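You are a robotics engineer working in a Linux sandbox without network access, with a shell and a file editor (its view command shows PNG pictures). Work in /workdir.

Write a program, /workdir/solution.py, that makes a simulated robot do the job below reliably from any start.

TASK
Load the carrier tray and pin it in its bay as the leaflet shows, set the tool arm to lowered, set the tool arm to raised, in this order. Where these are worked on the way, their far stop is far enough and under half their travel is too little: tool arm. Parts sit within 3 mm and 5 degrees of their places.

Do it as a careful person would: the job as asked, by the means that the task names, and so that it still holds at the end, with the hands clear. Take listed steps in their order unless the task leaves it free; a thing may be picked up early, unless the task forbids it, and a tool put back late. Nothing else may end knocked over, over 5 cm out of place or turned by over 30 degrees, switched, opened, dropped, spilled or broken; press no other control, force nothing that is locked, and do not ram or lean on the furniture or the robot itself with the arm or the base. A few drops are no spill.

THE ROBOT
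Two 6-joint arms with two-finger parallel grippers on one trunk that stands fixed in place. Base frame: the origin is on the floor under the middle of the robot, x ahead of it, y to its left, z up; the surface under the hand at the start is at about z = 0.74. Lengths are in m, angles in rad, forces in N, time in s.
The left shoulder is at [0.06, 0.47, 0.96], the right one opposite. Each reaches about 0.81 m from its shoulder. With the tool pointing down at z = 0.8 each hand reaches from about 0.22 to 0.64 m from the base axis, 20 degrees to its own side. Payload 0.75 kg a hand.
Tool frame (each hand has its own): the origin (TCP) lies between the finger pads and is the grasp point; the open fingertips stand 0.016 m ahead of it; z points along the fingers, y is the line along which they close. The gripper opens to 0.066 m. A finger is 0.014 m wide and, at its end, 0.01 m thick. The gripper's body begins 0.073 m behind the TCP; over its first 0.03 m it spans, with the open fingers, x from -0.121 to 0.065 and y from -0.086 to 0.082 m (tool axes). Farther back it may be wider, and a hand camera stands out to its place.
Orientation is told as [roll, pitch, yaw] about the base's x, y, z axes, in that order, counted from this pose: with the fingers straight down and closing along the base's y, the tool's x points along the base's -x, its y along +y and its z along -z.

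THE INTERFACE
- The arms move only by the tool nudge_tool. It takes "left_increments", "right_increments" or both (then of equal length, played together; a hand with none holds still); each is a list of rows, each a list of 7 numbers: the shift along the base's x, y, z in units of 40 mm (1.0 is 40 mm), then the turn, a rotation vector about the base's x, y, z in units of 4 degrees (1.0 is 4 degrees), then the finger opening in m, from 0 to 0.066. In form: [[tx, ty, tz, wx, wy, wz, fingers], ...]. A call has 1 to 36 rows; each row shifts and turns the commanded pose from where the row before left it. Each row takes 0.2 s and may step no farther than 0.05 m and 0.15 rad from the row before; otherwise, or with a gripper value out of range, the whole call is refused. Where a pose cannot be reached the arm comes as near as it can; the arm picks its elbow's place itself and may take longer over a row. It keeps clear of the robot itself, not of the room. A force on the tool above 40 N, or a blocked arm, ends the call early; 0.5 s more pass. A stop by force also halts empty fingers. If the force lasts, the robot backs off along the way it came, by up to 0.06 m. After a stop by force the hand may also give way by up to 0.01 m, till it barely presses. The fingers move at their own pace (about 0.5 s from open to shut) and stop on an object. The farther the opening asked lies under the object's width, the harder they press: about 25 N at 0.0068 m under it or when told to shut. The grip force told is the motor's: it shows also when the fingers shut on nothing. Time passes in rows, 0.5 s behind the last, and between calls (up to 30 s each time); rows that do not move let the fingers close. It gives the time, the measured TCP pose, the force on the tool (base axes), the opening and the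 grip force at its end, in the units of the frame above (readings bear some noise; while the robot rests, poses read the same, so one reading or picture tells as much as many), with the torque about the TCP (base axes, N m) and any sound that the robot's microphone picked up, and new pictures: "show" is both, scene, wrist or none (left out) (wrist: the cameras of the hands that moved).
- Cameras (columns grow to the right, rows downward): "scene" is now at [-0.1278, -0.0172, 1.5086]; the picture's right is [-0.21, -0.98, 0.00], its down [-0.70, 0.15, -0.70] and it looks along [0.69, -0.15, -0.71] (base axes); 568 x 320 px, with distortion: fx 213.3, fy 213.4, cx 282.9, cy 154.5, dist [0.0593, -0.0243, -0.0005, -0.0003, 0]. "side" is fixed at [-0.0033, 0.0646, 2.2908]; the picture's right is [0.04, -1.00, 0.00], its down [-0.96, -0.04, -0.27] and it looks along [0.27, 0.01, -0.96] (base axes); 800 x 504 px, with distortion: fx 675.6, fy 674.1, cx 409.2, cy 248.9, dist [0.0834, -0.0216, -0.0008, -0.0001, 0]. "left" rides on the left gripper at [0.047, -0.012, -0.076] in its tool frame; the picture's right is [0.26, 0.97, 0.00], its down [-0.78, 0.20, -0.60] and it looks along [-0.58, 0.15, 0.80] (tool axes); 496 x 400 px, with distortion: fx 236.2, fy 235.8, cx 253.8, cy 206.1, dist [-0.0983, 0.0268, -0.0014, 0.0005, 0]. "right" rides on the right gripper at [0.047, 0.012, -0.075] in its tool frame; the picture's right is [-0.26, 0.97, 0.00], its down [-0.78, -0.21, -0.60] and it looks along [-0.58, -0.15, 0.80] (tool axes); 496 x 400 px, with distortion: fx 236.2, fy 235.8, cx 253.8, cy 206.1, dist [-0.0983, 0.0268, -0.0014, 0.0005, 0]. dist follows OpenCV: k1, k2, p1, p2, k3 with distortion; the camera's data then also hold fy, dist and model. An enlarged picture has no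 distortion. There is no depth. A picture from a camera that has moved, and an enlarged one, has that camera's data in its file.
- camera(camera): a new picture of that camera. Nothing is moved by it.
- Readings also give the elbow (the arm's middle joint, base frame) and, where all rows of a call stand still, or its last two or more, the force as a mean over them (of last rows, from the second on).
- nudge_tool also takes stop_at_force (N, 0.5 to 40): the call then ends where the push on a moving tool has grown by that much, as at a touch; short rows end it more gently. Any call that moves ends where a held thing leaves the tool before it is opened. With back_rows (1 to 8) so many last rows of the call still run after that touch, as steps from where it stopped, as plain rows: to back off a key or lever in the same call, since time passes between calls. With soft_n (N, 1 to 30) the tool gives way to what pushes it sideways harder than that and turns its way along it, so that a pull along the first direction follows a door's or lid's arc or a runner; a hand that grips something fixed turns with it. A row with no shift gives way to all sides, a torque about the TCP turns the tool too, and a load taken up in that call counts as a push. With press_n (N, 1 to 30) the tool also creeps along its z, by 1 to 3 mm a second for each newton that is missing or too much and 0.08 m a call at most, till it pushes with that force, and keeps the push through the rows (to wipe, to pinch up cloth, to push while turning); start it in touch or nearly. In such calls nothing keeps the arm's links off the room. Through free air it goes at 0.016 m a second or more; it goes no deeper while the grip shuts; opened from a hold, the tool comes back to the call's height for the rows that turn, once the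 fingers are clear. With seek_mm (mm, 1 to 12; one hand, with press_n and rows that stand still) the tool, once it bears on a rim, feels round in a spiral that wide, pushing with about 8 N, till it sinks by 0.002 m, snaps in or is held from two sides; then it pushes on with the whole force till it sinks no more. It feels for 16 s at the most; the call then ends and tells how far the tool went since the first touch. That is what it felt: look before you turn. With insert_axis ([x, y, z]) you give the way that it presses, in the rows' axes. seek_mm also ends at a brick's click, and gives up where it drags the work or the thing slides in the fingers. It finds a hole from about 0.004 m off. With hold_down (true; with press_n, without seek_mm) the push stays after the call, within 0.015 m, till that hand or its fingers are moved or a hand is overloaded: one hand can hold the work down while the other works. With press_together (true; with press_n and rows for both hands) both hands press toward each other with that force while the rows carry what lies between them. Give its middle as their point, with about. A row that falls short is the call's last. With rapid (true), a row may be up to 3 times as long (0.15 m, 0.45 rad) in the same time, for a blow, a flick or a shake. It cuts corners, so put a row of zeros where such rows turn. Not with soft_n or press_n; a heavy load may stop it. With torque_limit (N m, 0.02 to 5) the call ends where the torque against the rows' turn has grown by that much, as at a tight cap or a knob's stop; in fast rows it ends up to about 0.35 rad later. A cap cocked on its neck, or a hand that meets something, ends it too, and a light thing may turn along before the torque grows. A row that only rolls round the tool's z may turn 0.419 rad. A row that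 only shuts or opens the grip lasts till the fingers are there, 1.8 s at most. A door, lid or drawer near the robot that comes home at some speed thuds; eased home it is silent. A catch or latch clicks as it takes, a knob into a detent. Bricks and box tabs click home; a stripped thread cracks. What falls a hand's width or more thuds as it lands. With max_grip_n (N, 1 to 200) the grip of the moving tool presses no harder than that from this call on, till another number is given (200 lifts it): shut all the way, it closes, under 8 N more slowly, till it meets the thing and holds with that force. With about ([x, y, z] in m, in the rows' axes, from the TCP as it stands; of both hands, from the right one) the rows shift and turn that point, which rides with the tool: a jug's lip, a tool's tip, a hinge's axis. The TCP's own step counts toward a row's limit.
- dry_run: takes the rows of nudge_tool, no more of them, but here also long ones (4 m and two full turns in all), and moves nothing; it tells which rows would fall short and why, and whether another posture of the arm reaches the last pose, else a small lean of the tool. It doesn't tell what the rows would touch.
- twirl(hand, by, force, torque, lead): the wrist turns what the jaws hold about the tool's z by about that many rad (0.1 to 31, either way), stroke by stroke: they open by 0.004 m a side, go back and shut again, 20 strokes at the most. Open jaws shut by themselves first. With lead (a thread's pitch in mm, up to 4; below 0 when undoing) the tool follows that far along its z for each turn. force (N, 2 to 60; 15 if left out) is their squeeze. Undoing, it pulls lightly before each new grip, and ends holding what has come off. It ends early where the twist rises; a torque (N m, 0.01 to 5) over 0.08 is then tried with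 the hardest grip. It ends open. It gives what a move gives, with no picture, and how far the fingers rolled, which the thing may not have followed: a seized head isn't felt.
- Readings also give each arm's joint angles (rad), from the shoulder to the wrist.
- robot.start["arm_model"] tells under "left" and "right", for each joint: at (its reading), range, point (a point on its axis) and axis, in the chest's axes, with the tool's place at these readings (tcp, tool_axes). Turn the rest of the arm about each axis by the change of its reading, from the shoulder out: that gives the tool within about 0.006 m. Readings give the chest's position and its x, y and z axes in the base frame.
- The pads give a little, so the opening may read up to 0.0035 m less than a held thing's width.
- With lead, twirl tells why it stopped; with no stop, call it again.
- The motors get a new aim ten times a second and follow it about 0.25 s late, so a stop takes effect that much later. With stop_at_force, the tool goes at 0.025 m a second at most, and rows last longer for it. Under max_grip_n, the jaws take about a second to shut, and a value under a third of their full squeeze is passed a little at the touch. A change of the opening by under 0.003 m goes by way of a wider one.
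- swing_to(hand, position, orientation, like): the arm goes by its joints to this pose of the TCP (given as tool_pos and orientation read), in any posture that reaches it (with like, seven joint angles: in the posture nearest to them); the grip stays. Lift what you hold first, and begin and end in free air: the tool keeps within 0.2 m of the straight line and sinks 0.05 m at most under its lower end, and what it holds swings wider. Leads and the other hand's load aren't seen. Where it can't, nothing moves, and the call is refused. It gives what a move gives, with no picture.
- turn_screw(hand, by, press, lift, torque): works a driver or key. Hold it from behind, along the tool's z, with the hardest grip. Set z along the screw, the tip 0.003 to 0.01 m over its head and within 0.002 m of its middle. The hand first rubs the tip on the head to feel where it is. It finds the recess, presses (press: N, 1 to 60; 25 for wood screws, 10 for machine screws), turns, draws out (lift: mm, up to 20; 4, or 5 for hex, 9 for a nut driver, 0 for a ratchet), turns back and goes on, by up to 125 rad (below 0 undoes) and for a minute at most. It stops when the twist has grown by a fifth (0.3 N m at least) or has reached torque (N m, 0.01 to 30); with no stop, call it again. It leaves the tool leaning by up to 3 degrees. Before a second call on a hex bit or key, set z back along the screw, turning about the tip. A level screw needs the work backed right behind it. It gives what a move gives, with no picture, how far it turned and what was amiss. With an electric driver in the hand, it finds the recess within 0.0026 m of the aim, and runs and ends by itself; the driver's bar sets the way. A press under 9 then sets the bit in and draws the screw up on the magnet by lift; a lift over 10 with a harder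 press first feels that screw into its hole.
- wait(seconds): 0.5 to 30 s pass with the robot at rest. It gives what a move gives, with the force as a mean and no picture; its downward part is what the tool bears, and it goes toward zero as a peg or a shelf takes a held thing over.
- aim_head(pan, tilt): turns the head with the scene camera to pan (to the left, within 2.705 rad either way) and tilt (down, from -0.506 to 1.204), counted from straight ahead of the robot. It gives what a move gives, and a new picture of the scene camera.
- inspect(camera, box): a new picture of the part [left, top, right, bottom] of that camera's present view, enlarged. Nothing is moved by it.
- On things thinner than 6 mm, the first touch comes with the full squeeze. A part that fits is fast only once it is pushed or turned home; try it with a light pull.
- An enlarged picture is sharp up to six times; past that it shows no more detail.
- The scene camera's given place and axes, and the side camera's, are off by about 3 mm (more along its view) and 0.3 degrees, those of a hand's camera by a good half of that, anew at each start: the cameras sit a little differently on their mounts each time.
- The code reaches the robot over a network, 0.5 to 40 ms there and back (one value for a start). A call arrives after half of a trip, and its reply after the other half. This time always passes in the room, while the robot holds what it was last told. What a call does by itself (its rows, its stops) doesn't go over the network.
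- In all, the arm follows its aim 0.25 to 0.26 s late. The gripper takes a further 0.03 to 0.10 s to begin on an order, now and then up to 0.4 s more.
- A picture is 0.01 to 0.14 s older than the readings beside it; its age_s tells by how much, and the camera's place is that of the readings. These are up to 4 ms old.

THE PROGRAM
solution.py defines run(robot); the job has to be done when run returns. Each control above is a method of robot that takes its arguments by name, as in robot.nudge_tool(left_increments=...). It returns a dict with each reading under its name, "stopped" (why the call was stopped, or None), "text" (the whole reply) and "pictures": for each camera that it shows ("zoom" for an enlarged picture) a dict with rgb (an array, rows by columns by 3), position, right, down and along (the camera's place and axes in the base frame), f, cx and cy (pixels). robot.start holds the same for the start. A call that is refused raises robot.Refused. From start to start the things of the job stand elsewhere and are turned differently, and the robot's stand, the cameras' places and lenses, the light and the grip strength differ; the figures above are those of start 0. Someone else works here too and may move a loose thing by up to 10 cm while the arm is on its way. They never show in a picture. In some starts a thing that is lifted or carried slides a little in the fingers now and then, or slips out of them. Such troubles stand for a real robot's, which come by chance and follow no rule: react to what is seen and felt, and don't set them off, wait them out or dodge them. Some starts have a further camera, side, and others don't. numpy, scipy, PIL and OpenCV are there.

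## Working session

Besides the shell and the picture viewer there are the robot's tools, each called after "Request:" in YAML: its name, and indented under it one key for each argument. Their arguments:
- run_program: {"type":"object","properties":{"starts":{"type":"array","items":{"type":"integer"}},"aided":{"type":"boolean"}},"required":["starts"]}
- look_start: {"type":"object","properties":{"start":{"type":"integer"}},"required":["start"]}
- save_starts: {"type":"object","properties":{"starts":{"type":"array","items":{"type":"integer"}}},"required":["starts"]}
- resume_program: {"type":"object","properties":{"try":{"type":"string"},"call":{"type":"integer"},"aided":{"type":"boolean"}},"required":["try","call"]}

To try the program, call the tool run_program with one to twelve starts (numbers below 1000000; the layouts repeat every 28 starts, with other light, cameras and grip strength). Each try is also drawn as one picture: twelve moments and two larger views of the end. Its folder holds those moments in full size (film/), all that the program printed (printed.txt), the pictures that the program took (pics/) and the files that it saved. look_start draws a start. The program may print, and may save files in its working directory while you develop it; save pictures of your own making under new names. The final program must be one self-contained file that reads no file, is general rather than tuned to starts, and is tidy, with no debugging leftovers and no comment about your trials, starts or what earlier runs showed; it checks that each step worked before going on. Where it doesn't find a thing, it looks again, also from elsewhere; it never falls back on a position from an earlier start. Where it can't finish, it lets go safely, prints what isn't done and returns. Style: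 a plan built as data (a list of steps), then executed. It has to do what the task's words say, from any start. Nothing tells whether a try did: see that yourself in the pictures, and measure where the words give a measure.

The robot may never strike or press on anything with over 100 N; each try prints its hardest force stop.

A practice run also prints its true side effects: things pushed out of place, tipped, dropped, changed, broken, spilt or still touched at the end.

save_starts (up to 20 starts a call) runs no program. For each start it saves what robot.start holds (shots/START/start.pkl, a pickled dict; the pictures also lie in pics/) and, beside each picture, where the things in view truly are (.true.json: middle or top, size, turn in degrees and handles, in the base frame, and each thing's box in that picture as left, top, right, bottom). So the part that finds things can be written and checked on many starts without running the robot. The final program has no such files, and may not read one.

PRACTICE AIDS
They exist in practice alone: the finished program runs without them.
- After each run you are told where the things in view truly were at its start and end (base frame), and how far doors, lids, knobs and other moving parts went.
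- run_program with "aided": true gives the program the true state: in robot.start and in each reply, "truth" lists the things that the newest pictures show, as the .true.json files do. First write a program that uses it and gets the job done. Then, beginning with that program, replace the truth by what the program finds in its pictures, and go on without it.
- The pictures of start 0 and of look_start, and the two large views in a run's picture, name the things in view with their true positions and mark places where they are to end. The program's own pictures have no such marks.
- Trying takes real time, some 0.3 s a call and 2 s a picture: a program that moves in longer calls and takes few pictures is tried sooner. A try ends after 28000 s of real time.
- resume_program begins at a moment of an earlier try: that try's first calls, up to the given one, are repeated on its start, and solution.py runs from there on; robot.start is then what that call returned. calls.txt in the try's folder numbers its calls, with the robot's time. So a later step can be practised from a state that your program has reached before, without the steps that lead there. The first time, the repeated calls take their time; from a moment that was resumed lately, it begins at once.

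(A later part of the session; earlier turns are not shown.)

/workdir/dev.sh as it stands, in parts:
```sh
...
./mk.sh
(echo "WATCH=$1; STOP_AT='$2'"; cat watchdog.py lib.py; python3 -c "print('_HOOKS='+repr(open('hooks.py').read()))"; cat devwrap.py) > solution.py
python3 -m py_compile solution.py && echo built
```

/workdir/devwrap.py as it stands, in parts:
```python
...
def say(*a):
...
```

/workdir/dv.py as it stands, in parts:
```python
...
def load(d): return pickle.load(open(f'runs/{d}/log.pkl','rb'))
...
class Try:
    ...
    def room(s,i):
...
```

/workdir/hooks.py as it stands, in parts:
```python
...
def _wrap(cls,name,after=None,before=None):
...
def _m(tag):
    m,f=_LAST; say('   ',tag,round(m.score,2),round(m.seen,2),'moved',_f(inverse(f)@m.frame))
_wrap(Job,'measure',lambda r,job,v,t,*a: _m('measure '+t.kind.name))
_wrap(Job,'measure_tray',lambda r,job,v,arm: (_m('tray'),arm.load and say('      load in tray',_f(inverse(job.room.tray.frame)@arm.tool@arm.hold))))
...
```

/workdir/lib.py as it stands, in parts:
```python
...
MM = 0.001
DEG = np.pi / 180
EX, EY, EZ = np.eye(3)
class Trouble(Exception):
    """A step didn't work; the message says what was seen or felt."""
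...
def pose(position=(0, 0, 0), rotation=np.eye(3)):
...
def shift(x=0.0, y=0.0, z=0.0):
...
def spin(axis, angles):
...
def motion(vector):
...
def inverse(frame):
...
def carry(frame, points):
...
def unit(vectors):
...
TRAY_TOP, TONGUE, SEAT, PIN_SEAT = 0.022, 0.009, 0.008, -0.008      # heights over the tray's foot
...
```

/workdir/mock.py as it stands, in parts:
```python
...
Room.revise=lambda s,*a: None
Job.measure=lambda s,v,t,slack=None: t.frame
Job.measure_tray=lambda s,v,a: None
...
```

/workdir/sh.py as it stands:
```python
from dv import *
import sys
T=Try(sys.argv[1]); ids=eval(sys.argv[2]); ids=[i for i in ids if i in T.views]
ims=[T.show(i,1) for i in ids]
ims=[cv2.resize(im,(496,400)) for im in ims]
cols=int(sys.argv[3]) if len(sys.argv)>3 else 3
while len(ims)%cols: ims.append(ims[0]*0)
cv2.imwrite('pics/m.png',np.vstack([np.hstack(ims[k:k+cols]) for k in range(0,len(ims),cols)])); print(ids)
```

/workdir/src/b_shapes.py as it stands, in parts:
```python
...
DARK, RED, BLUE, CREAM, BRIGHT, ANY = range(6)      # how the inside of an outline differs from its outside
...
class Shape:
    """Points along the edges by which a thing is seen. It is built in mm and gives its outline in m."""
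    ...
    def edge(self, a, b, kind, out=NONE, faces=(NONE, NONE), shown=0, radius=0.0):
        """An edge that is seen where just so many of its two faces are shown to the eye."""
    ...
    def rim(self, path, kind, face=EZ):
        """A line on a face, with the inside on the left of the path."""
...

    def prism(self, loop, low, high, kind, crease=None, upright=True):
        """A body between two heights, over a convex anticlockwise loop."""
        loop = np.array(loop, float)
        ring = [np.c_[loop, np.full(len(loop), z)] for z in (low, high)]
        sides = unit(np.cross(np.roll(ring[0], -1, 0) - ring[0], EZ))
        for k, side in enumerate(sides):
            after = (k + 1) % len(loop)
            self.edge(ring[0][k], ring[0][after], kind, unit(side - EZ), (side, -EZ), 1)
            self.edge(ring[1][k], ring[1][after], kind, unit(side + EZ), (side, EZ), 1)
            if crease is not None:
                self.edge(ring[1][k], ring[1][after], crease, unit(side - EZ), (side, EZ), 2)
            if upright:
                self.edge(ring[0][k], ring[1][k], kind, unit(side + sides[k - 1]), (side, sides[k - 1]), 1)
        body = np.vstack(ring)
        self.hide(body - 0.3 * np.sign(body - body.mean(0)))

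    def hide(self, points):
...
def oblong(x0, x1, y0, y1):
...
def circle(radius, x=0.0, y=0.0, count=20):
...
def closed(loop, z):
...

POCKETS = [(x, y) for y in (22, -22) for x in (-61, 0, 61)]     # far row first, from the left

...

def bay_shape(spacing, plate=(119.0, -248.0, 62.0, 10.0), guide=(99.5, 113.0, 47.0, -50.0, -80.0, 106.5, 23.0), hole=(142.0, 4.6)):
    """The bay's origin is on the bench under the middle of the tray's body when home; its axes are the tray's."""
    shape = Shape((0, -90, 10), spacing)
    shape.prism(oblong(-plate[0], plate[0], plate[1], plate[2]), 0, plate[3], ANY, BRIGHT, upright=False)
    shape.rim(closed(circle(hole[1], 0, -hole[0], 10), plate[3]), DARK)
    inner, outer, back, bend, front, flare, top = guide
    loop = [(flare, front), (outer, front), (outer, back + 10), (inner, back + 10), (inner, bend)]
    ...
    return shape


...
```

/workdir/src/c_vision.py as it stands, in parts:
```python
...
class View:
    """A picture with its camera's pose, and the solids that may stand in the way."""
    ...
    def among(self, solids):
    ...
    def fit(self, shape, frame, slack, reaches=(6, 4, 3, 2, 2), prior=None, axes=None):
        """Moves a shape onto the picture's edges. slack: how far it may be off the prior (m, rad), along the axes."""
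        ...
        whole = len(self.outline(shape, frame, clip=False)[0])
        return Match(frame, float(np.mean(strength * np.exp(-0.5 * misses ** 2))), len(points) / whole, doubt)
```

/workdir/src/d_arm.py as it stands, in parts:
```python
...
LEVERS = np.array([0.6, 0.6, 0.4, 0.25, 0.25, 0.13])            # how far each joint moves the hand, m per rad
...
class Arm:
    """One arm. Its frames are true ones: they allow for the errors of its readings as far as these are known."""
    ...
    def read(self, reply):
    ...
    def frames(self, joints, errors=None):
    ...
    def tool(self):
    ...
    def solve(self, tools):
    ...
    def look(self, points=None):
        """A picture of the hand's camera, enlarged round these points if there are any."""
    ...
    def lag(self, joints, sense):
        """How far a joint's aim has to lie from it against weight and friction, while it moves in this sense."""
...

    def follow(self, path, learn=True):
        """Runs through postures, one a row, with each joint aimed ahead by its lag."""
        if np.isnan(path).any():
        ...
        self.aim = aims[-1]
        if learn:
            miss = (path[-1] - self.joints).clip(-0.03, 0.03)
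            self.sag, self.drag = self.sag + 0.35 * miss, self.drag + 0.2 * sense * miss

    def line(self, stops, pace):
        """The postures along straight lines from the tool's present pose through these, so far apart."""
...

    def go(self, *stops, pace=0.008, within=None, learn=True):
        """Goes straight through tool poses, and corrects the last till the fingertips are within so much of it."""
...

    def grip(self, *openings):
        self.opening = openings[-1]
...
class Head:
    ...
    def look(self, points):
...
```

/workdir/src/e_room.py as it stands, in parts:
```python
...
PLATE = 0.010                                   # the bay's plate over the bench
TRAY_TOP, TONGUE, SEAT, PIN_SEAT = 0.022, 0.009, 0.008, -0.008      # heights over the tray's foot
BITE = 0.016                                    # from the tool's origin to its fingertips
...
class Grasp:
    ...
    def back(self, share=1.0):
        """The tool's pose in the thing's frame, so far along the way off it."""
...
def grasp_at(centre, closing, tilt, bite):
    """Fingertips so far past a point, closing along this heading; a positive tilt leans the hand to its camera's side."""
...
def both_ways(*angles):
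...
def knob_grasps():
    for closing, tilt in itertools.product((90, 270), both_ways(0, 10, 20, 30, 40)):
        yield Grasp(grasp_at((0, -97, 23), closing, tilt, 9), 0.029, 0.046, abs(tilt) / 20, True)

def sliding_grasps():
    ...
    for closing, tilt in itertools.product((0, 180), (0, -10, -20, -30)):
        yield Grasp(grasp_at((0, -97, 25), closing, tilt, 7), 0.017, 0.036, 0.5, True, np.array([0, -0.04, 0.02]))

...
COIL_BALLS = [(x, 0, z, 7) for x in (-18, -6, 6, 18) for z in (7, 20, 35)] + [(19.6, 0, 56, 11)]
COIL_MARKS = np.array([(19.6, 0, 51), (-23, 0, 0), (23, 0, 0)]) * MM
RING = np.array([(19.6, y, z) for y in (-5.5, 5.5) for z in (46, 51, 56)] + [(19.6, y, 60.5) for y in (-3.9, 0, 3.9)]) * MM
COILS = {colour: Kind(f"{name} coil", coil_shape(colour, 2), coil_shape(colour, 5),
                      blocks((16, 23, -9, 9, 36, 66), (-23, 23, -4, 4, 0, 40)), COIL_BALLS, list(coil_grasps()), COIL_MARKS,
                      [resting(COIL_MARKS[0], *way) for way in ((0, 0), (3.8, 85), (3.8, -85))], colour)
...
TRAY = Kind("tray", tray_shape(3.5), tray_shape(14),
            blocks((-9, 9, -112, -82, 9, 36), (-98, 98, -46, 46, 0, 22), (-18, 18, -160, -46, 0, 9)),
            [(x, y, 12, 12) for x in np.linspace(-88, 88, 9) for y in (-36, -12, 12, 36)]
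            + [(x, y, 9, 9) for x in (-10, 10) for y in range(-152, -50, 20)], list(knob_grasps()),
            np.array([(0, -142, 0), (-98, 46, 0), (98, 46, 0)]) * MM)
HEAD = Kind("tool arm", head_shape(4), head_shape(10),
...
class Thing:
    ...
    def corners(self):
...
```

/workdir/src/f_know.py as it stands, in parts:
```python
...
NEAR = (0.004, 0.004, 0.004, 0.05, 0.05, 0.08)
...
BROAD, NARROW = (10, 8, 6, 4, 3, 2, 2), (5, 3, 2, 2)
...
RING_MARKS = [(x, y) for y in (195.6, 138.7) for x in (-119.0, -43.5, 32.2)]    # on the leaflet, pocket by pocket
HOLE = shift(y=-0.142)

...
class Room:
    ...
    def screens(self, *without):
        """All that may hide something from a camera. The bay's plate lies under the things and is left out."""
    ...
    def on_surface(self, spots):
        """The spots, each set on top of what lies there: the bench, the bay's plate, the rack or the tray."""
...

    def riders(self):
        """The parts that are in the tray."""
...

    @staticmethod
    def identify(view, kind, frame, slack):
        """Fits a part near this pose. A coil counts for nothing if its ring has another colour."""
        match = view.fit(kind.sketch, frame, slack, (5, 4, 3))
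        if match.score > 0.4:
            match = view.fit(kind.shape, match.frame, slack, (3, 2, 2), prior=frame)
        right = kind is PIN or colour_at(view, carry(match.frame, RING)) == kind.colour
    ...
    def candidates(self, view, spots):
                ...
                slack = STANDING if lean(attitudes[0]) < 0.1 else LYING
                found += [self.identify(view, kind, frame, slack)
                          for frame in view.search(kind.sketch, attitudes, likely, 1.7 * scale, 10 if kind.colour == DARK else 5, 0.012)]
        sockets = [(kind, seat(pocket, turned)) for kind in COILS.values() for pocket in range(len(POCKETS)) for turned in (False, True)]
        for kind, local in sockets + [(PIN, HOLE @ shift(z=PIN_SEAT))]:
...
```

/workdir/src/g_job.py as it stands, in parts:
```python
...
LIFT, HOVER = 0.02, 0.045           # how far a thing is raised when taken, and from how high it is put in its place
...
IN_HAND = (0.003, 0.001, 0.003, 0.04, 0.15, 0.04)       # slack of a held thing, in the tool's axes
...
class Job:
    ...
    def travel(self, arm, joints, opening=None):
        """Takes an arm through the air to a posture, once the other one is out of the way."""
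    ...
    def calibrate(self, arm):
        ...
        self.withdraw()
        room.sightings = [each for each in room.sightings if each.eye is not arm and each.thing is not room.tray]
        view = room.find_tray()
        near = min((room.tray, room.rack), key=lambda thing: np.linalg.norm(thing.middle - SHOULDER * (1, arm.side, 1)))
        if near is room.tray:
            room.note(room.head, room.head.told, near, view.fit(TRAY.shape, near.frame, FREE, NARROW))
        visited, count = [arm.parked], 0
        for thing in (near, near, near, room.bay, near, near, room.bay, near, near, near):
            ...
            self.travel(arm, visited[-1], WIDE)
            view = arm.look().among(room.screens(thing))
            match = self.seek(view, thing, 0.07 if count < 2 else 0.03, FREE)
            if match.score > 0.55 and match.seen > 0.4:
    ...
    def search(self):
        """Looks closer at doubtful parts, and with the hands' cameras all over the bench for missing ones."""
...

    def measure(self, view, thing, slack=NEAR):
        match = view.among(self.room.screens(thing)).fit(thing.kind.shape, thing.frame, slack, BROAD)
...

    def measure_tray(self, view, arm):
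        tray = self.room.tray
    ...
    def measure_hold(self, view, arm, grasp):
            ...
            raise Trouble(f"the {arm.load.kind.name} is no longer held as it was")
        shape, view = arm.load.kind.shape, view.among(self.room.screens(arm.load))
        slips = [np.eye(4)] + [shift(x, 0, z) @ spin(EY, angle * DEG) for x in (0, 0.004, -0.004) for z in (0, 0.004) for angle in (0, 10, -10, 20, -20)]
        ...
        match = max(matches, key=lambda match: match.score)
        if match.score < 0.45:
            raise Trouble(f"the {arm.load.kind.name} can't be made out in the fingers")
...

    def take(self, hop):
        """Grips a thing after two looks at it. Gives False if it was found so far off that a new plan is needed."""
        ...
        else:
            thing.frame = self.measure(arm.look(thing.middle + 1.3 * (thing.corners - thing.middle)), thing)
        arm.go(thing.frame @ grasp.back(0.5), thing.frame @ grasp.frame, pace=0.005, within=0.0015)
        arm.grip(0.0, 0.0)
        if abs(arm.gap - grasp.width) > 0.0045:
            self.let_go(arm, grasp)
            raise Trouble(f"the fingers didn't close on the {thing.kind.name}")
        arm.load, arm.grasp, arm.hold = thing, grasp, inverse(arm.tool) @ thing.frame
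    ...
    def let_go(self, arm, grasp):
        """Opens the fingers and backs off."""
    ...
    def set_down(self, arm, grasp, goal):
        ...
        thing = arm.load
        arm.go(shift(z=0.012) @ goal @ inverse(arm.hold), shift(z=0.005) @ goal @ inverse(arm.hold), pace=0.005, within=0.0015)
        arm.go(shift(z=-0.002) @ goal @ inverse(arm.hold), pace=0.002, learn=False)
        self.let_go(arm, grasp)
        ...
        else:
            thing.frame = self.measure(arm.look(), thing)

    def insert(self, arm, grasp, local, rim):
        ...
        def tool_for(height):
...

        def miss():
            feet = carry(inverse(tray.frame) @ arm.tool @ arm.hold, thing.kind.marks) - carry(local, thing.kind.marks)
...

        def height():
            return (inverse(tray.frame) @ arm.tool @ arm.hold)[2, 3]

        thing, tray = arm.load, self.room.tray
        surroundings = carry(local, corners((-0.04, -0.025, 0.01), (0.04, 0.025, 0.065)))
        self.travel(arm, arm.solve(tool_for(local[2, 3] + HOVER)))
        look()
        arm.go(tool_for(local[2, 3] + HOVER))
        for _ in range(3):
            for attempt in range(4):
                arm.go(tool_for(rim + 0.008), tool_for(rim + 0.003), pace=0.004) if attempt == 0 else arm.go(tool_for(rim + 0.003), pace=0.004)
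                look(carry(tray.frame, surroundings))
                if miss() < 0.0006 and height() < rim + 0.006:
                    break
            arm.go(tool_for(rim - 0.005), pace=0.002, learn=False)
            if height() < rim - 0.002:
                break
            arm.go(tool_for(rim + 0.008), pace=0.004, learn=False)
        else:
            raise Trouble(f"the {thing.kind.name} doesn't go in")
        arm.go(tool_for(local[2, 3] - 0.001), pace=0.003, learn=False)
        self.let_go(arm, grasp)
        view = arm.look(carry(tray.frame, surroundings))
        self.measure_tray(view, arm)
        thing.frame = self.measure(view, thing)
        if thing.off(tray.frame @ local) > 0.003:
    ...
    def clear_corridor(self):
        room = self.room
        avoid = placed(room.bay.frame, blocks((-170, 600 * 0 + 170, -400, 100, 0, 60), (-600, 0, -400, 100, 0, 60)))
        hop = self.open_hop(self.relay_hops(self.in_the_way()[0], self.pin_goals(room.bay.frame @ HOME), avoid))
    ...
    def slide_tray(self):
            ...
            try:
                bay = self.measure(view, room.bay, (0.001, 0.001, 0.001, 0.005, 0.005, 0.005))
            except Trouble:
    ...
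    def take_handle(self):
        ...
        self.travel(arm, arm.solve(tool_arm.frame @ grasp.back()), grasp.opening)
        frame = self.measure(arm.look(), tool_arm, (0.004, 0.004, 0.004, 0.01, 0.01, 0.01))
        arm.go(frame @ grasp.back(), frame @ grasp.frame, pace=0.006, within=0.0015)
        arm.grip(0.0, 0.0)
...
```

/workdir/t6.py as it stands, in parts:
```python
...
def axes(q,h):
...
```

```bash
cd /workdir; cat > ed.py <<'E'
import sys
def sub(f,*pairs):
    s=open('src/'+f).read()
    for a,b in zip(pairs[::2],pairs[1::2]):
        assert s.count(a)==1,(f,s.count(a),a[:60]); s=s.replace(a,b)
    open('src/'+f,'w').write(s)
def cut(f,a,b,new):
    s=open('src/'+f).read(); assert s.count(a)==1,(f,a,s.count(a)); i=s.index(a); j=s.index(b,i+1) if b else len(s)
    open('src/'+f,'w').write(s[:i]+new+s[j:])
E
python3 - <<'E'
from ed import *
sub('b_shapes.py','def prism(self, loop, low, high, kind, crease=None, upright=True):','def prism(self, loop, low, high, kind, crease=None, upright=True, inset=0.3):',
 'self.hide(body - 0.3 * np.sign','self.hide(body - inset * np.sign')
cut('b_shapes.py','POCKETS = ','def bay_shape','''POCKETS = [(x, y) for y in (22.1, -22.1) for x in (-60.9, 0, 60.9)]     # far row first, from the left


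def tray_shape(spacing):
    """The tray's origin is under the middle of its body; the tongue points along -y."""
    shape = Shape((0, -20, 15), spacing)
    shape.prism(oblong(-98, 98, -46.2, 46.2), 1, 24, CREAM, BRIGHT, inset=1.5)
    shape.prism(oblong(-18.3, 18.3, -159.7, -44), 1, 9.9, CREAM, BRIGHT, upright=False)
    shape.prism(oblong(-8, 8, -110.5, -82.7), 9.9, 34.7, DARK)
    shape.rim(closed(circle(4.2, 0, -141.2, 10), 9.9), DARK)
    for x, y in POCKETS:
        shape.rim(closed(oblong(x - 24, x + 24, y - 4.55, y + 4.55), 22.85), DARK)
    return shape


''')
sub('c_vision.py','''len(points) / whole, doubt)
''','''len(points) / whole, doubt)

    def settle(self, shape, frames, slack, axes):
        """Fits a shape from these poses, and then from poses round the best, lest it stay on a neighbouring edge."""
        def best_of(starts, *rivals):
            matches = [*rivals, *(self.fit(shape, start, slack, (3, 2, 2, 2), axes=axes) for start in starts)]
            return max(matches, key=lambda match: match.score)

        best = best_of(frames[:1])
        if best.score < 0.6:
            best = best_of(frames[1:], best)
        for size in (4, 2, 1, 1) if best.score < 0.6 else (1.5, 1):
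            if best.score < 0.75:
                middle, side = carry(best.frame, shape.middle), axes[:, 1]
                sight = unit(middle - self.frame[:3, 3])
                ways = np.zeros((4, 6))
                ways[:3, :3], ways[3, 3:] = MM * np.array([0.5 * np.cross(sight, side), sight, 0.4 * side]), 2 * DEG * side
                mixes = np.vstack([np.eye(4), -np.eye(4), corners((-1, -1, 0, -1), (1, 1, 0, 1))[[0, 1, 4, 5, 8, 9, 12, 13]]])
                best = best_of([pose(middle) @ motion(size * mix @ ways) @ pose(-middle) @ best.frame for mix in mixes], best)
        return best
''')
sub('d_arm.py','def follow(self, path, learn=True):\n        """Runs through postures, one a row, with each joint aimed ahead by its lag."""',
 'def follow(self, path, learn=1.0):\n        """Runs through postures, one a row, with each joint aimed ahead by its lag, and learns from the miss."""',
'''        if learn:
            miss = (path[-1] - self.joints).clip(-0.03, 0.03)
            self.sag, self.drag = self.sag + 0.35 * miss, self.drag + 0.2 * sense * miss
''','''        miss = learn * (path[-1] - self.joints).clip(-0.03, 0.03)
        self.sag, self.drag = self.sag + 0.35 * miss, self.drag + 0.2 * sense * miss
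''')
cut('d_arm.py','    def go(self','    def grip','''    def go(self, *stops, pace=0.008, learn=1.0):
        """Goes straight through tool poses."""
        self.follow(self.line(stops, pace), learn)

    def approach(self, goal, way, points, within):
        """Comes to a pose along a short way, with every joint moving steadily in one sense so that friction
        holds it back alike each time, till these points of the tool lie within so much of their places."""
        start, end = self.line([pose(-way) @ goal], 1)[-1], self.line([goal], 1)[-1]
        start = start - np.where(end > start, 0.003, -0.003)
        for _ in range(4):
            misses = carry(self.tool, points) - carry(goal, points)
            misses -= 0.6 * np.outer(misses @ unit(way), unit(way))
            if np.linalg.norm(misses, axis=1).max() > within:
                count = int(np.linalg.norm((start - self.joints) * LEVERS) / 0.006) + 2
                self.follow(np.vstack([np.linspace(self.joints, start, count)[1:], np.linspace(start, end, 4)]), 1.4)

''')
sub('e_room.py','TRAY_TOP, TONGUE, SEAT, PIN_SEAT = 0.022, 0.009, 0.008, -0.008','TRAY_TOP, TONGUE, SEAT, PIN_SEAT = 0.024, 0.010, 0.012, -0.007',
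 'np.array([(19.6, 0, 51), (-23, 0, 0), (23, 0, 0)])','np.array([(19.6, 0, 52.5), (-23, 0, 0), (23, 0, 0)])',
 'for z in (46, 51, 56)] + [(19.6, y, 60.5)','for z in (47.5, 52.5, 57.5)] + [(19.6, y, 62)',
 '(16, 23, -9, 9, 36, 66), (-23, 23, -4, 4, 0, 40)','(16, 23, -9, 9, 38, 67), (-23, 23, -4, 4, 0, 41)',
 '(-9, 9, -112, -82, 9, 36), (-98, 98, -46, 46, 0, 22), (-18, 18, -160, -46, 0, 9)','(-8, 8, -111, -82, 10, 36), (-98, 98, -46, 46, 0, 24), (-18, 18, -160, -46, 0, 10)',
 '(0, -142, 0), (-98, 46, 0)','(0, -141.2, 0), (-98, 46, 0)',
 'grasp_at((0, -97, 23), closing, tilt, 9), 0.029','grasp_at((0, -96.6, 23), closing, tilt, 9), 0.028',
 'grasp_at((0, -97, 25), closing, tilt, 7), 0.017','grasp_at((0, -96.6, 25), closing, tilt, 7), 0.016')
sub('f_know.py','HOLE = shift(y=-0.142)','HOLE = shift(y=-0.1412)',
'''                found += [self.identify(view, kind, frame, slack)
                          for frame in view.search(kind.sketch, attitudes, likely, 1.7 * scale, 10 if kind.colour == DARK else 5, 0.012)]
''','''                frames = view.search(kind.sketch, attitudes, likely, 1.7 * scale, 10 if kind.colour == DARK else 5, 0.012)
                found += [self.identify(view, kind, frame, slack) for frame in frames if not self.sunk(kind, frame)]
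''',
'''    def riders(self):''','''    def sunk(self, kind, frame):
        """Whether a part in this pose would reach into what it ought to rest on."""
        feet = carry(frame, 0.6 * kind.marks[1:])
        return (self.on_surface(feet) - feet)[:, 2].max() > 0.006

    def riders(self):''')
sub('g_job.py','''        room.sightings = [each for each in room.sightings if each.eye is not arm and each.thing is not room.tray]
''','''        room.sightings = [each for each in room.sightings if each.eye is not arm]
''','''        if near is room.tray:
            room.note''','''        if near is room.tray:
            near = replace(near)        # the tray may be moved later; its sightings stay with this place
            room.note''','''view = arm.look().among(room.screens(thing))
            match = self.seek''','''view = arm.look().among(room.screens(thing, room.tray if thing.kind is TRAY else thing))
            match = self.seek''')
cut('g_job.py','    def measure(self','    def measure_tray','''    def measure(self, view, arm, thing, slack=NEAR):
        view = view.among(self.room.screens(thing))
        rough = view.fit(thing.kind.shape, thing.frame, slack, BROAD).frame
        match = view.settle(thing.kind.shape, [thing.frame, rough], slack, arm.tool[:3, :3])
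        if match.score < 0.5:
            raise Trouble(f"the {thing.kind.name} isn't where it was")
        return match.frame

''')
cut('g_job.py','        shape, view = arm.load.kind.shape','        if match.score < 0.45','''        slips = [shift(z=0.01 + sunk) @ spin(EY, angle * DEG) @ shift(z=-0.01) for sunk in (0, 0.004) for angle in (0, *both_ways(3, 7, 12, 17, 23, 30))]
        match = view.among(self.room.screens(arm.load)).settle(arm.load.kind.shape, arm.tool @ slips @ arm.hold, IN_HAND, arm.tool[:3, :3])
''')
sub('g_job.py','''thing.frame = self.measure(arm.look(thing.middle + 1.3 * (thing.corners - thing.middle)), thing)
        arm.go(thing.frame @ grasp.back(0.5), thing.frame @ grasp.frame, pace=0.005, within=0.0015)''','''thing.frame = self.measure(arm.look(thing.middle + 1.3 * (thing.corners - thing.middle)), arm, thing)
        self.close_in(arm, thing.frame @ grasp.back(0.5), thing.frame @ grasp.frame)''',
'''    def take(self, hop):''','''    @staticmethod
    def close_in(arm, start, goal):
        arm.go(start, goal, pace=0.005)
        arm.approach(goal, 0.005 * unit((goal - start)[:3, 3]), [(0, 0, 0.01)], 0.0014)

    def take(self, hop):''',
'''        arm.go(shift(z=0.012) @ goal @ inverse(arm.hold), shift(z=0.005) @ goal @ inverse(arm.hold), pace=0.005, within=0.0015)
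        arm.go(shift(z=-0.002) @ goal @ inverse(arm.hold), pace=0.002, learn=False)''','''        self.close_in(arm, *(shift(z=height) @ goal @ inverse(arm.hold) for height in (0.012, 0.005)))
        arm.go(shift(z=goal[2, 3] - 0.0015 - (arm.tool @ arm.hold)[2, 3]) @ arm.tool, pace=0.002, learn=0)''',
'thing.frame = self.measure(arm.look(), thing)','thing.frame = self.measure(arm.look(), arm, thing)',
'thing.frame = self.measure(view, thing)','thing.frame = self.measure(view, arm, thing)',
'self.measure(view, room.bay, (','self.measure(view, arm, room.bay, (',
'self.measure(arm.look(), tool_arm, (','self.measure(arm.look(), arm, tool_arm, (',
'arm.go(frame @ grasp.back(), frame @ grasp.frame, pace=0.006, within=0.0015)','self.close_in(arm, frame @ grasp.back(), frame @ grasp.frame)',
'600 * 0 + 170','170')
cut('g_job.py','        def miss():','        self.let_go(arm, grasp)\n        view','''        def height():
            return (inverse(tray.frame) @ arm.tool @ arm.hold)[2, 3]

        def lower(goal):
            arm.go(shift(z=goal - height()) @ arm.tool, pace=0.002, learn=0)

        thing, tray = arm.load, self.room.tray
        surroundings = carry(local, corners((-0.04, -0.025, 0.01), (0.04, 0.025, 0.065)))
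        self.travel(arm, arm.solve(tool_for(local[2, 3] + HOVER)))
        look()
        for _ in range(3):
            arm.go(tool_for(rim + 0.012), tool_for(rim + 0.007), pace=0.006)
            for gap in (0.004, 0.003):
                look(carry(tray.frame, surroundings))
                arm.approach(tool_for(rim + gap), -0.005 * EZ, carry(arm.hold, thing.kind.marks[1:]), 0.0007)
            lower(rim - 0.005)
            if height() < rim - 0.0025:
                break
            lower(rim + 0.008)
        else:
            raise Trouble(f"the {thing.kind.name} doesn't go in")
        lower(local[2, 3] - 0.001)
''')
s=open('src/g_job.py').read().replace('learn=False','learn=0'); open('src/g_job.py','w').write(s)
s=open('hooks.py').read()
s=s.replace("_wrap(Job,'measure',lambda r,job,v,t,*a: _m('measure '+t.kind.name))","""_settle=View.settle
def _settle2(v,shape,frames,*a):
    m=_settle(v,shape,frames,*a); globals()['_LAST']=(m,frames[0]); return m
View.settle=_settle2
_wrap(Job,'measure',lambda r,job,v,arm,t,*a: _m('measure '+t.kind.name))
_fo=Arm.follow
def _fo2(arm,path,learn=1.0):
    _fo(arm,path,learn)
    if learn>1: say('    approach miss',(arm.tool[:3,3]-arm.frames(path[-1])[1][:3,3])*1e3,'joints',(arm.joints-path[-1])*1e3)
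Arm.follow=_fo2""")
open('hooks.py','w').write(s)
s=open('mock.py').read().replace("Job.measure=lambda s,v,t,slack=None","Job.measure=lambda s,v,a,t,slack=None"); open('mock.py','w').write(s)
E
./dev.sh 2700 ''; timeout 200 python3 mock.py "[0]"; timeout 300 python3 t19.py 2>&1 | tail -12
```

```text
built
0 38s calls 187 rows 2214 gap 4 bluL0/0 blaL0/15 redL1/15 redR>9/55 redL2/0 blaR>7/30 blaL2/0 bluR>5/0 bluL2/0 pinR>4/30 traL0/0 traL0/0 pinR1/30 handler 90 
2 27.7 397
    bla 0.91 l0/0 e1 y-0 | blu 0.87 l0/0 e2 y-0 | red 0.86 l0/0 e3 y1 | bla 0.85 l0/0 e1 y-0 | blu 0.81 l0/0 e4 y-0 | pin 0.72 l1/0 e2 y-43 | red 0.70 l94/95 e2 y-0
    false: ['blu 0.73 l74/0 e32 y-0', 'red 0.72 l84/0 e35 y-28', 'blu 0.70 l76/0 e41 y-0', 'red 0.70 l83/0 e36 y-28']
7 24.1 348
    bla 0.90 l0/0 e3 y0 | blu 0.87 l0/0 e2 y1 | red 0.86 l0/0 e3 y0 | red 0.85 l1/0 e2 y-0 | bla 0.84 l0/0 e3 y-0 | pin 0.82 l1/0 e2 y170 | blu 0.86 l85/84 e2 y0
    false: ['pin 0.71 l71/0 e26 y108', 'pin 0.71 l70/0 e26 y109', 'bla 0.69 l90/0 e112 y94', 'bla 0.63 l1/84 e84 y-139']
8 25.5 326
    blu 0.93 l1/0 e3 y-1 | bla 0.89 l1/0 e1 y0 | bla 0.87 l0/0 e2 y-0 | red 0.82 l0/0 e1 y-0 | red 0.81 l0/0 e1 y-0 | blu 0.73 l1/0 e1 y-1 | pin 0.74 l95/90 e1 y-174
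    false: ['blu 0.88 l91/0 e37 y-8', 'blu 0.87 l91/0 e37 y-8', 'blu 0.67 l88/0 e37 y-7', 'blu 0.59 l95/0 e34 y-7']
9 23.8 373
    red 0.88 l1/0 e6 y0 | blu 0.87 l0/0 e5 y0 | bla 0.85 l1/0 e5 y0 | blu 0.84 l0/0 e4 y0 | red 0.71 l1/0 e6 y0 | bla 0.71 l0/0 e5 y-0 | pin 0.75 l68/90 e6 y-21
    false: ['red 0.63 l87/0 e31 y-10', 'red 0.62 l89/0 e39 y-10', 'pin 0.62 l116/90 e20 y149', 'pin 0.59 l96/90 e19 y176']
```

Request:
run_program:
  starts: [0,1,4,9]
  aided: true

```text
start 0: the program ran to its end; ended at 1495 s after 493 calls; force stops 0; side effects: none; picture: runs/015_start0/film.png
truly, at the start (base frame, m): carrier tray middle [0.461, 0.252, 0.758], turned 53.0 degrees; sample coil middle [0.231, -0.066, 0.773], turned -58.0 degrees; sample coil middle [0.468, -0.073, 0.783], turned -144.0 degrees; sample coil middle [0.447, -0.013, 0.783], turned -119.0 degrees; sample coil middle [0.353, 0.065, 0.783], turned -164.0 degrees; sample coil middle [0.35, -0.423, 0.773], turned -104.0 degrees; sample coil middle [0.36, -0.013, 0.783], turned 82.0 degrees; index pin middle [0.282, 0.123, 0.76], turned -147.0 degrees; tool arm middle [0.505, -0.021, 0.981], slid to 0.0 (shut 0.0, open 0.08); fourth feeler middle [0.483, 0.041, 0.913], slid to -0.0 (shut 0.0, open 0.007)
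truly, at the end (base frame, m): carrier tray middle [0.457, 0.249, 0.758], turned 55.0 degrees; sample coil middle [0.357, 0.245, 0.785], turned 55.0 degrees; sample coil middle [0.468, -0.073, 0.783], turned -144.0 degrees; sample coil middle [0.393, 0.219, 0.785], turned 55.0 degrees; sample coil middle [0.429, 0.345, 0.785], turned 55.0 degrees; sample coil middle [0.428, 0.269, 0.785], turned 55.0 degrees; sample coil middle [0.465, 0.32, 0.785], turned 55.0 degrees; index pin middle [0.282, 0.123, 0.76], turned -147.0 degrees; tool arm middle [0.505, -0.021, 0.981], slid to 0.0 (shut 0.0, open 0.08)
truly, parts that move: tool arm slides from 0 (shut) to 80 (open) mm: 0 at the start, 0 to 0 on the way, 0 at the end; fourth feeler slides from 0 (shut) to 7 (open) mm: -0 at the start, -0 to -0 on the way, -0 at the end; fifth feeler slides from 0 (shut) to 7 (open) mm: -0 at the start, -0 to -0 on the way, -0 at the end; sixth feeler slides from 0 (shut) to 7 (open) mm: -0 at the start, -0 to -0 on the way, -0 at the end; first feeler slides from 0 (shut) to 7 (open) mm: -0 at the start, -0 to -0 on the way, -0 at the end; third feeler slides from 0 (shut) to 7 (open) mm: -0 at the start, -0 to -0 on the way, -0 at the end; second feeler slides from 0 (shut) to 7 (open) mm: -0 at the start, -0 to -0 on the way, -0 at the end
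load coil 1: the blue coil doesn't sit right
load coil 1: the blue coil doesn't sit right
load coil 5: the black coil isn't where it was
load coil 5: the black coil isn't where it was
load coil 5: the black coil isn't where it was
load coil 6: the black coil isn't where it was
load coil 6: the black coil isn't where it was
load coil 6: the black coil isn't where it was
load coil 6: the black coil isn't where it was
load coil 6: the black coil isn't where it was
load coil 6: the black coil isn't where it was
load coil 6: the black coil isn't where it was
load coil 6: the black coil isn't where it was
load coil 6: the black coil isn't where it was
Not done: load coil 6, clear the tray's way, bring the tray to the bay, check the load, slide the tray home, pin the tray, lower the tool arm, raise the tool arm, withdraw and check
calls 494 real 1635 cpu 667

start 1: the program ran to its end; ended at 1554 s after 528 calls; force stops 0; side effects: none; picture: runs/015_start1/film.png
truly, at the start (base frame, m): carrier tray middle [0.462, 0.179, 0.758], turned -166.0 degrees; sample coil middle [0.323, -0.13, 0.783], turned -129.0 degrees; sample coil middle [0.259, -0.201, 0.783], turned 50.0 degrees; sample coil middle [0.283, -0.266, 0.773], turned 6.0 degrees; sample coil middle [0.486, -0.425, 0.773], turned 37.0 degrees; sample coil middle [0.46, -0.268, 0.773], turned -14.0 degrees; sample coil middle [0.539, -0.297, 0.773], turned -93.0 degrees; index pin middle [0.268, 0.025, 0.76], turned 126.0 degrees; tool arm middle [0.505, -0.121, 0.981], slid to 0.0 (shut 0.0, open 0.08)
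truly, at the end (base frame, m): carrier tray middle [0.449, -0.099, 0.768], turned -90.0 degrees; sample coil middle [0.528, -0.038, 0.795], turned -90.0 degrees; sample coil middle [0.484, -0.159, 0.795], turned -90.0 degrees; sample coil middle [0.415, -0.019, 0.784], turned 120.0 degrees; sample coil middle [0.528, -0.159, 0.795], turned -90.0 degrees; sample coil middle [0.484, -0.098, 0.795], turned -90.0 degrees; sample coil middle [0.528, -0.099, 0.795], turned -89.0 degrees; index pin middle [0.248, -0.31, 0.75], turned -95.0 degrees; tool arm middle [0.505, -0.121, 0.981], slid to 0.0 (shut 0.0, open 0.08); leaflet middle [0.723, 0.259, 0.873], turned -87.0 degrees
truly, parts that move: tool arm slides from 0 (shut) to 80 (open) mm: 0 at the start, 0 to 0 on the way, 0 at the end; fourth feeler slides from 0 (shut) to 7 (open) mm: -0 at the start, -0 to -0 on the way, -0 at the end; fifth feeler slides from 0 (shut) to 7 (open) mm: -0 at the start, -0 to -0 on the way, -0 at the end; first feeler slides from 0 (shut) to 7 (open) mm: -0 at the start, -0 to -0 on the way, -0 at the end; sixth feeler slides from 0 (shut) to 7 (open) mm: -0 at the start, -0 to -0 on the way, -0 at the end; third feeler slides from 0 (shut) to 7 (open) mm: -0 at the start, -0 to -0 on the way, -0 at the end; second feeler slides from 0 (shut) to 7 (open) mm: -0 at the start, -0 to -0 on the way, -0 at the end
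load coil 4: the blue coil doesn't sit right
clear the tray's way: the pin isn't where it was
load coil 6: the blue coil isn't where it was
load coil 6: the blue coil isn't where it was
Not done: load coil 6, clear the tray's way, bring the tray to the bay, check the load, slide the tray home, pin the tray, lower the tool arm, raise the tool arm, withdraw and check
calls 529 real 1545 cpu 540

start 4: the program ran to its end; ended at 2837 s after 889 calls; force stops 1, the hardest at 40 N; side effects: none; picture: runs/015_start4/film.png
truly, at the start (base frame, m): carrier tray middle [0.457, 0.352, 0.758], turned -18.0 degrees; sample coil middle [0.614, -0.196, 0.773], turned -124.0 degrees; sample coil middle [0.315, -0.105, 0.773], turned 1.0 degrees; sample coil middle [0.362, 0.029, 0.783], turned -42.0 degrees; sample coil middle [0.464, 0.069, 0.783], turned -104.0 degrees; sample coil middle [0.527, -0.193, 0.773], turned 99.0 degrees; sample coil middle [0.434, -0.008, 0.783], turned -28.0 degrees; index pin middle [0.418, -0.082, 0.76], turned -125.0 degrees; tool arm middle [0.555, 0.029, 0.981], slid to 0.0 (shut 0.0, open 0.08); fourth feeler middle [0.533, 0.091, 0.913], slid to -0.0 (shut 0.0, open 0.007); fifth feeler middle [0.533, 0.03, 0.913], slid to -0.0 (shut 0.0, open 0.007)
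truly, at the end (base frame, m): carrier tray middle [0.364, 0.062, 0.768], turned -93.0 degrees; sample coil middle [0.399, 0.061, 0.795], turned -93.0 degrees; sample coil middle [0.397, -0.001, 0.795], turned -92.0 degrees; sample coil middle [0.44, -0.006, 0.801], turned -92.0 degrees; sample coil middle [0.402, 0.12, 0.795], turned -92.0 degrees; sample coil middle [0.446, 0.119, 0.795], turned -92.0 degrees; sample coil middle [0.443, 0.058, 0.795], turned -93.0 degrees; index pin middle [0.273, -0.152, 0.76], turned -144.0 degrees; tool arm middle [0.555, 0.029, 0.981], slid to 0.0 (shut 0.0, open 0.08)
truly, parts that move: tool arm slides from 0 (shut) to 80 (open) mm: 0 at the start, 0 to 0 on the way, 0 at the end; fourth feeler slides from 0 (shut) to 7 (open) mm: -0 at the start, -0 to -0 on the way, -0 at the end; fifth feeler slides from 0 (shut) to 7 (open) mm: -0 at the start, -0 to -0 on the way, -0 at the end; first feeler slides from 0 (shut) to 7 (open) mm: -0 at the start, -0 to -0 on the way, -0 at the end; sixth feeler slides from 0 (shut) to 7 (open) mm: -0 at the start, -0 to -0 on the way, -0 at the end; third feeler slides from 0 (shut) to 7 (open) mm: -0 at the start, -0 to -0 on the way, -0 at the end; second feeler slides from 0 (shut) to 7 (open) mm: -0 at the start, -0 to -0 on the way, -0 at the end
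load coil 2: the left arm was stopped: stopped in row 7 (left hand): the force on the tool passed its limit at 40 N (the readings are from after the stop); the commanded pose is now the measured one
free the hands: the blue coil isn't where it was
load coil 4: the black coil isn't where it was
clear the tray's way: the pin isn't where it was
load coil 3: the tray isn't where it was
load coil 5: the red coil doesn't sit right
load coil 4: the blue coil isn't where it was
find all parts: a blue coil isn't in sight
load coil 1: the black coil isn't where it was
find all parts: a blue coil isn't in sight
load coil 2: the blue coil isn't where it was
find all parts: a blue coil isn't in sight
find all parts: a blue coil isn't in sight
find all parts: a blue coil isn't in sight
Not done: find all parts, load coil 1, load coil 2, load coil 3, load coil 4, load coil 5, load coil 6, clear the tray's way, bring the tray to the bay, check the load, slide the tray home, pin the tray, lower the tool arm, raise the tool arm, withdraw and check
calls 890 real 2677 cpu 1053

start 9: the program ran to its end; ended at 1475 s after 462 calls; force stops 0; side effects: none; picture: runs/015_start9/film.png
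truly, at the start (base frame, m): carrier tray middle [0.512, 0.467, 0.758], turned -174.0 degrees; sample coil middle [0.329, -0.356, 0.773], turned 64.0 degrees; sample coil middle [0.512, 0.003, 0.783], turned 9.0 degrees; sample coil middle [0.283, -0.227, 0.773], turned 76.0 degrees; sample coil middle [0.325, -0.112, 0.773], turned 39.0 degrees; sample coil middle [0.58, -0.166, 0.773], turned 161.0 degrees; sample coil middle [0.457, -0.102, 0.773], turned 146.0 degrees; index pin middle [0.605, 0.266, 0.75], turned -18.0 degrees; tool arm middle [0.555, 0.029, 0.981], slid to 0.0 (shut 0.0, open 0.08); fourth feeler middle [0.533, 0.091, 0.913], slid to -0.0 (shut 0.0, open 0.007); fifth feeler middle [0.533, 0.03, 0.913], slid to -0.0 (shut 0.0, open 0.007); sixth feeler middle [0.533, -0.031, 0.913], slid to -0.0 (shut 0.0, open 0.007)
truly, at the end (base frame, m): carrier tray middle [0.512, 0.463, 0.758], turned -175.0 degrees; sample coil middle [0.515, 0.428, 0.785], turned -175.0 degrees; sample coil middle [0.518, 0.384, 0.785], turned -175.0 degrees; sample coil middle [0.577, 0.433, 0.785], turned -175.0 degrees; sample coil middle [0.458, 0.379, 0.785], turned -175.0 degrees; sample coil middle [0.579, 0.389, 0.785], turned -175.0 degrees; sample coil middle [0.454, 0.423, 0.785], turned -175.0 degrees; index pin middle [0.605, 0.266, 0.75], turned -18.0 degrees; tool arm middle [0.555, 0.029, 0.981], slid to 0.0 (shut 0.0, open 0.08)
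truly, parts that move: tool arm slides from 0 (shut) to 80 (open) mm: 0 at the start, 0 to 0 on the way, 0 at the end; fourth feeler slides from 0 (shut) to 7 (open) mm: -0 at the start, -0 to -0 on the way, -0 at the end; fifth feeler slides from 0 (shut) to 7 (open) mm: -0 at the start, -0 to -0 on the way, -0 at the end; sixth feeler slides from 0 (shut) to 7 (open) mm: -0 at the start, -0 to -0 on the way, -0 at the end; first feeler slides from 0 (shut) to 7 (open) mm: -0 at the start, -0 to -0 on the way, -0 at the end; second feeler slides from 0 (shut) to 7 (open) mm: -0 at the start, -0 to -0 on the way, -0 at the end; third feeler slides from 0 (shut) to 7 (open) mm: -0 at the start, -0 to -0 on the way, -0 at the end
load coil 5: the red coil can't be made out in the fingers
free the hands: the red coil can't be made out in the fingers
free the hands: the red coil can't be made out in the fingers
free the hands: the red coil can't be made out in the fingers
free the hands: the red coil can't be made out in the fingers
free the hands: the red coil can't be made out in the fingers
free the hands: the red coil can't be made out in the fingers
free the hands: the red coil can't be made out in the fingers
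free the hands: the red coil can't be made out in the fingers
load coil 6: the black coil isn't where it was
bring the tray to the bay: the tray can't be made out in the fingers
getting clear: the left arm was stopped: stopped in row 1 (left hand): the held thing left the tool; the commanded pose is now the measured one
Not done: free the hands, find all parts, load coil 1, load coil 2, load coil 3, load coil 4, load coil 5, load coil 6, clear the tray's way, bring the tray to the bay, check the load, slide the tray home, pin the tray, lower the tool arm, raise the tool arm, withdraw and check
calls 463 real 1635 cpu 618
```

```bash
cd /workdir
sed -n '/STEP load coil 1 8/,/STEP load coil 1 6/p' runs/015_start0/dev.txt | cut -c1-170 | grep -v parts | head -64
```

```text
[61 219s] STEP load coil 1 8
[61 220s]   hop blue coil left final 0.2 from [356.1 66.0 749.7|-0.5 -0.2 -164.7] to [436.7 349.7 752.0|0.0 0.0 52.8] lean 0 w 0.0065 gc 0.17
[64 230s]     go miss [-0.1  0.3 -0.7] [0.3 0.2 0. ] F [ 2.  -3.8  3. ]
[65 234s]     measure blue coil 0.73 0.99 moved [-0.4 0.1 2.5|-0.2 0.1 0.2]
[66 236s]     go miss [-1.8  0.1 -0.8] [ 0.2  0.  -0.2] F [ 2.1 -2.2  4.4]
[67 237s]     approach miss [-0.8 -0.5 -0.7] joints [ 1.5 -0.8  4.   1.3 -6.2  1.1]
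[68 238s]   grip (0.0, 0.0) gap 5.8
[69 238s]     go miss [ 1.1 -1.3  2.5] [-0.4 -0.3  0. ] F [ 0.9 -0.8 -4.1]
[72 246s]     hold 0.82 0.71 moved [0.5 -1.0 -0.5|0.2 0.7 0.6]
[72 246s]       vs grasp [0.8 -0.1 0.2|0.2 0.7 0.6]
[72 247s]     tray 0.87 0.71 moved [2.5 -0.5 0.8|-0.4 -0.4 0.2]
[72 247s]       load in tray [58.6 21.8 54.8|0.8 1.0 0.6]
[73 248s]     go miss [-0.5 -0.6  0.7] [-0.2  0.3  0.2] F [2.7 0.2 3.5]
[74 249s]     hold 0.78 0.7 moved [-0.2 -0.2 1.0|0.1 0.1 0.0]
[74 249s]       vs grasp [0.6 -0.3 1.3|0.3 0.8 0.7]
[74 249s]     tray 0.87 0.21 moved [-0.7 0.0 -0.8|0.1 0.1 -0.0]
[74 249s]       load in tray [60.3 22.0 33.7|0.2 0.4 0.3]
[75 250s]     approach miss [ 0.8  0.5 -0.4] joints [-1.5  3.4 -4.  -0.6  2.4 -2.3]
[76 251s]     approach miss [-0.2  0.2  0.3] joints [-0.3 -1.   0.6 -0.2  0.9 -1.3]
[77 252s]     hold 0.77 0.71 moved [0.2 -0.3 0.3|-0.2 -0.4 -0.2]
[77 252s]       vs grasp [0.8 -0.6 1.6|0.1 0.3 0.5]
[77 252s]     tray 0.87 0.21 moved [0.2 -0.0 -0.3|-0.0 -0.0 -0.0]
[77 252s]       load in tray [61.0 22.2 28.9|-0.2 -0.4 -0.2]
[78 253s]     approach miss [1.1 1.2 0.2] joints [-5.3  0.5 -1.4  4.  -1.3 -6.7]
[79 254s]     approach miss [-0.4  1.  -0.7] joints [-0.9 -0.9  4.7 -2.9 -5.1  2.3]
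[80 255s]     approach miss [ 0.5 -0.1  0.5] joints [ 1.9 -0.4 -1.4 -4.9  0.3  0.3]
[81 257s]     approach miss [-0.7 -0.9 -0.3] joints [ 1.8 -0.7  2.3  2.  -1.8  3.3]
[82 257s]     go miss [-0.4  0.3 -0.4] [-0.  -0.   0.1] F [ 2.1 -0.1  2.9]
[83 258s]     go miss [-0.   0.1  1.8] [ 0.1 -0.  -0.1] F [-1.1  0.2  8. ]
[84 259s]   grip (0.022, 0.022) gap 21.4
[85 260s]     go miss [ 1.1 -0.3  0.3] [-0.2 -0.2  0.1] F [-1.   1.5 -6.1]
[86 261s]     tray 0.88 0.26 moved [-1.7 0.7 -0.4|-0.0 0.2 0.6]
[86 264s]     measure blue coil 0.73 0.83 moved [0.4 -1.1 1.8|-0.2 -0.5 -0.4]
[86 264s] TROUBLE the blue coil doesn't sit right
[86 264s] STEP survey the bench 38
[89 271s]   tray [416.1 286.6 740.0|0.0 0.0 53.4] in bay [-285.5 -94.4 0.0|0.0 0.0 143.3]
[97 321s] STEP load coil 1 7
[97 321s]   hop blue coil left final 0.2 from [434.6 347.9 754.6|0.0 -0.5 53.1] to [434.7 348.7 752.0|0.0 0.0 53.4] lean 0 w 0.0065 gc 0.17
[100 331s]     go miss [-0.9  1.8  1.8] [ 0.1 -0.1  0.1] F [ 1.8 -1.1  4.6]
[101 334s]     measure blue coil 0.62 0.84 moved [-0.7 1.3 0.4|3.1 0.9 -2.4]
[102 336s]     go miss [-1.2 -0.7 -0.7] [-0.1  0.3  0.1] F [ 2.2 -0.6  4.6]
[103 337s]     approach miss [ 1.4 -0.7 -0.2] joints [-1.2  2.1 -2.8  5.1 -3.7 -6.9]
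[104 337s]     approach miss [-0.9  0.8 -0.7] joints [-0.6 -2.   6.6 -1.7 -6.4  2.1]
[105 338s]   grip (0.0, 0.0) gap 5.3
[106 339s]     go miss [ 0.6 -0.5  1.7] [-0.1 -0.3 -0.1] F [-1.8  0.6 -5.3]
[108 341s]     hold 0.84 0.72 moved [-1.1 -1.2 -2.1|-1.0 0.8 0.1]
[108 341s]       vs grasp [-1.7 -2.6 -1.1|-1.0 0.9 -0.0]
[108 342s]     tray 0.89 0.59 moved [-0.3 -0.5 0.2|0.7 -0.5 0.2]
[108 342s]       load in tray [59.4 22.0 55.9|-1.7 1.1 -0.1]
[109 343s]     go miss [-1.  -0.5  0.5] [ 0.3  0.3 -0. ] F [ 2.2 -0.1  4.3]
[110 344s]     hold 0.81 0.72 moved [0.4 -0.0 0.8|0.1 -0.1 0.2]
[110 344s]       vs grasp [-1.3 -2.6 -0.3|-0.9 0.8 0.1]
[110 344s]     tray 0.67 0.21 moved [0.0 -0.7 0.0|-0.2 0.5 -0.0]
[110 344s]       load in tray [60.0 23.7 32.9|0.7 -0.7 0.2]
[111 345s]     approach miss [ 0.1 -0.6 -0.2] joints [ 0.8  0.8 -0.6  1.6 -1.   1.3]
[112 346s]     approach miss [-0.7  0.1  1. ] joints [-1.1 -5.6  5.3  3.7 -3.3 -3.7]
[113 347s]     hold 0.79 0.72 moved [0.0 0.4 0.3|0.0 0.1 0.1]
[113 347s]       vs grasp [-1.3 -2.2 0.0|-0.9 0.8 0.2]
[113 347s]     tray 0.67 0.21 moved [-0.0 -0.2 0.1|0.1 -0.0 0.0]
[113 347s]       load in tray [60.5 23.0 29.2|-0.3 0.2 0.0]
[114 348s]     approach miss [ 0.2  0.7 -1.8] joints [-1.4  3.8  1.  -1.2 -4.3  0.6]
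[115 350s]     approach miss [-0.5 -0.   0.9] joints [-0.1 -2.4  0.1  1.5  3.8 -3.4]
[116 351s]     approach miss [-1.5 -0.9 -0.6] joints [ 6.1  2.8 -1.8 -6.8  7.8  5.6]
[117 352s]     approach miss [ 2.9 -0.1 -0.6] joints [-3.4  5.7 -7.3  3.8 -3.9 -1.4]
```

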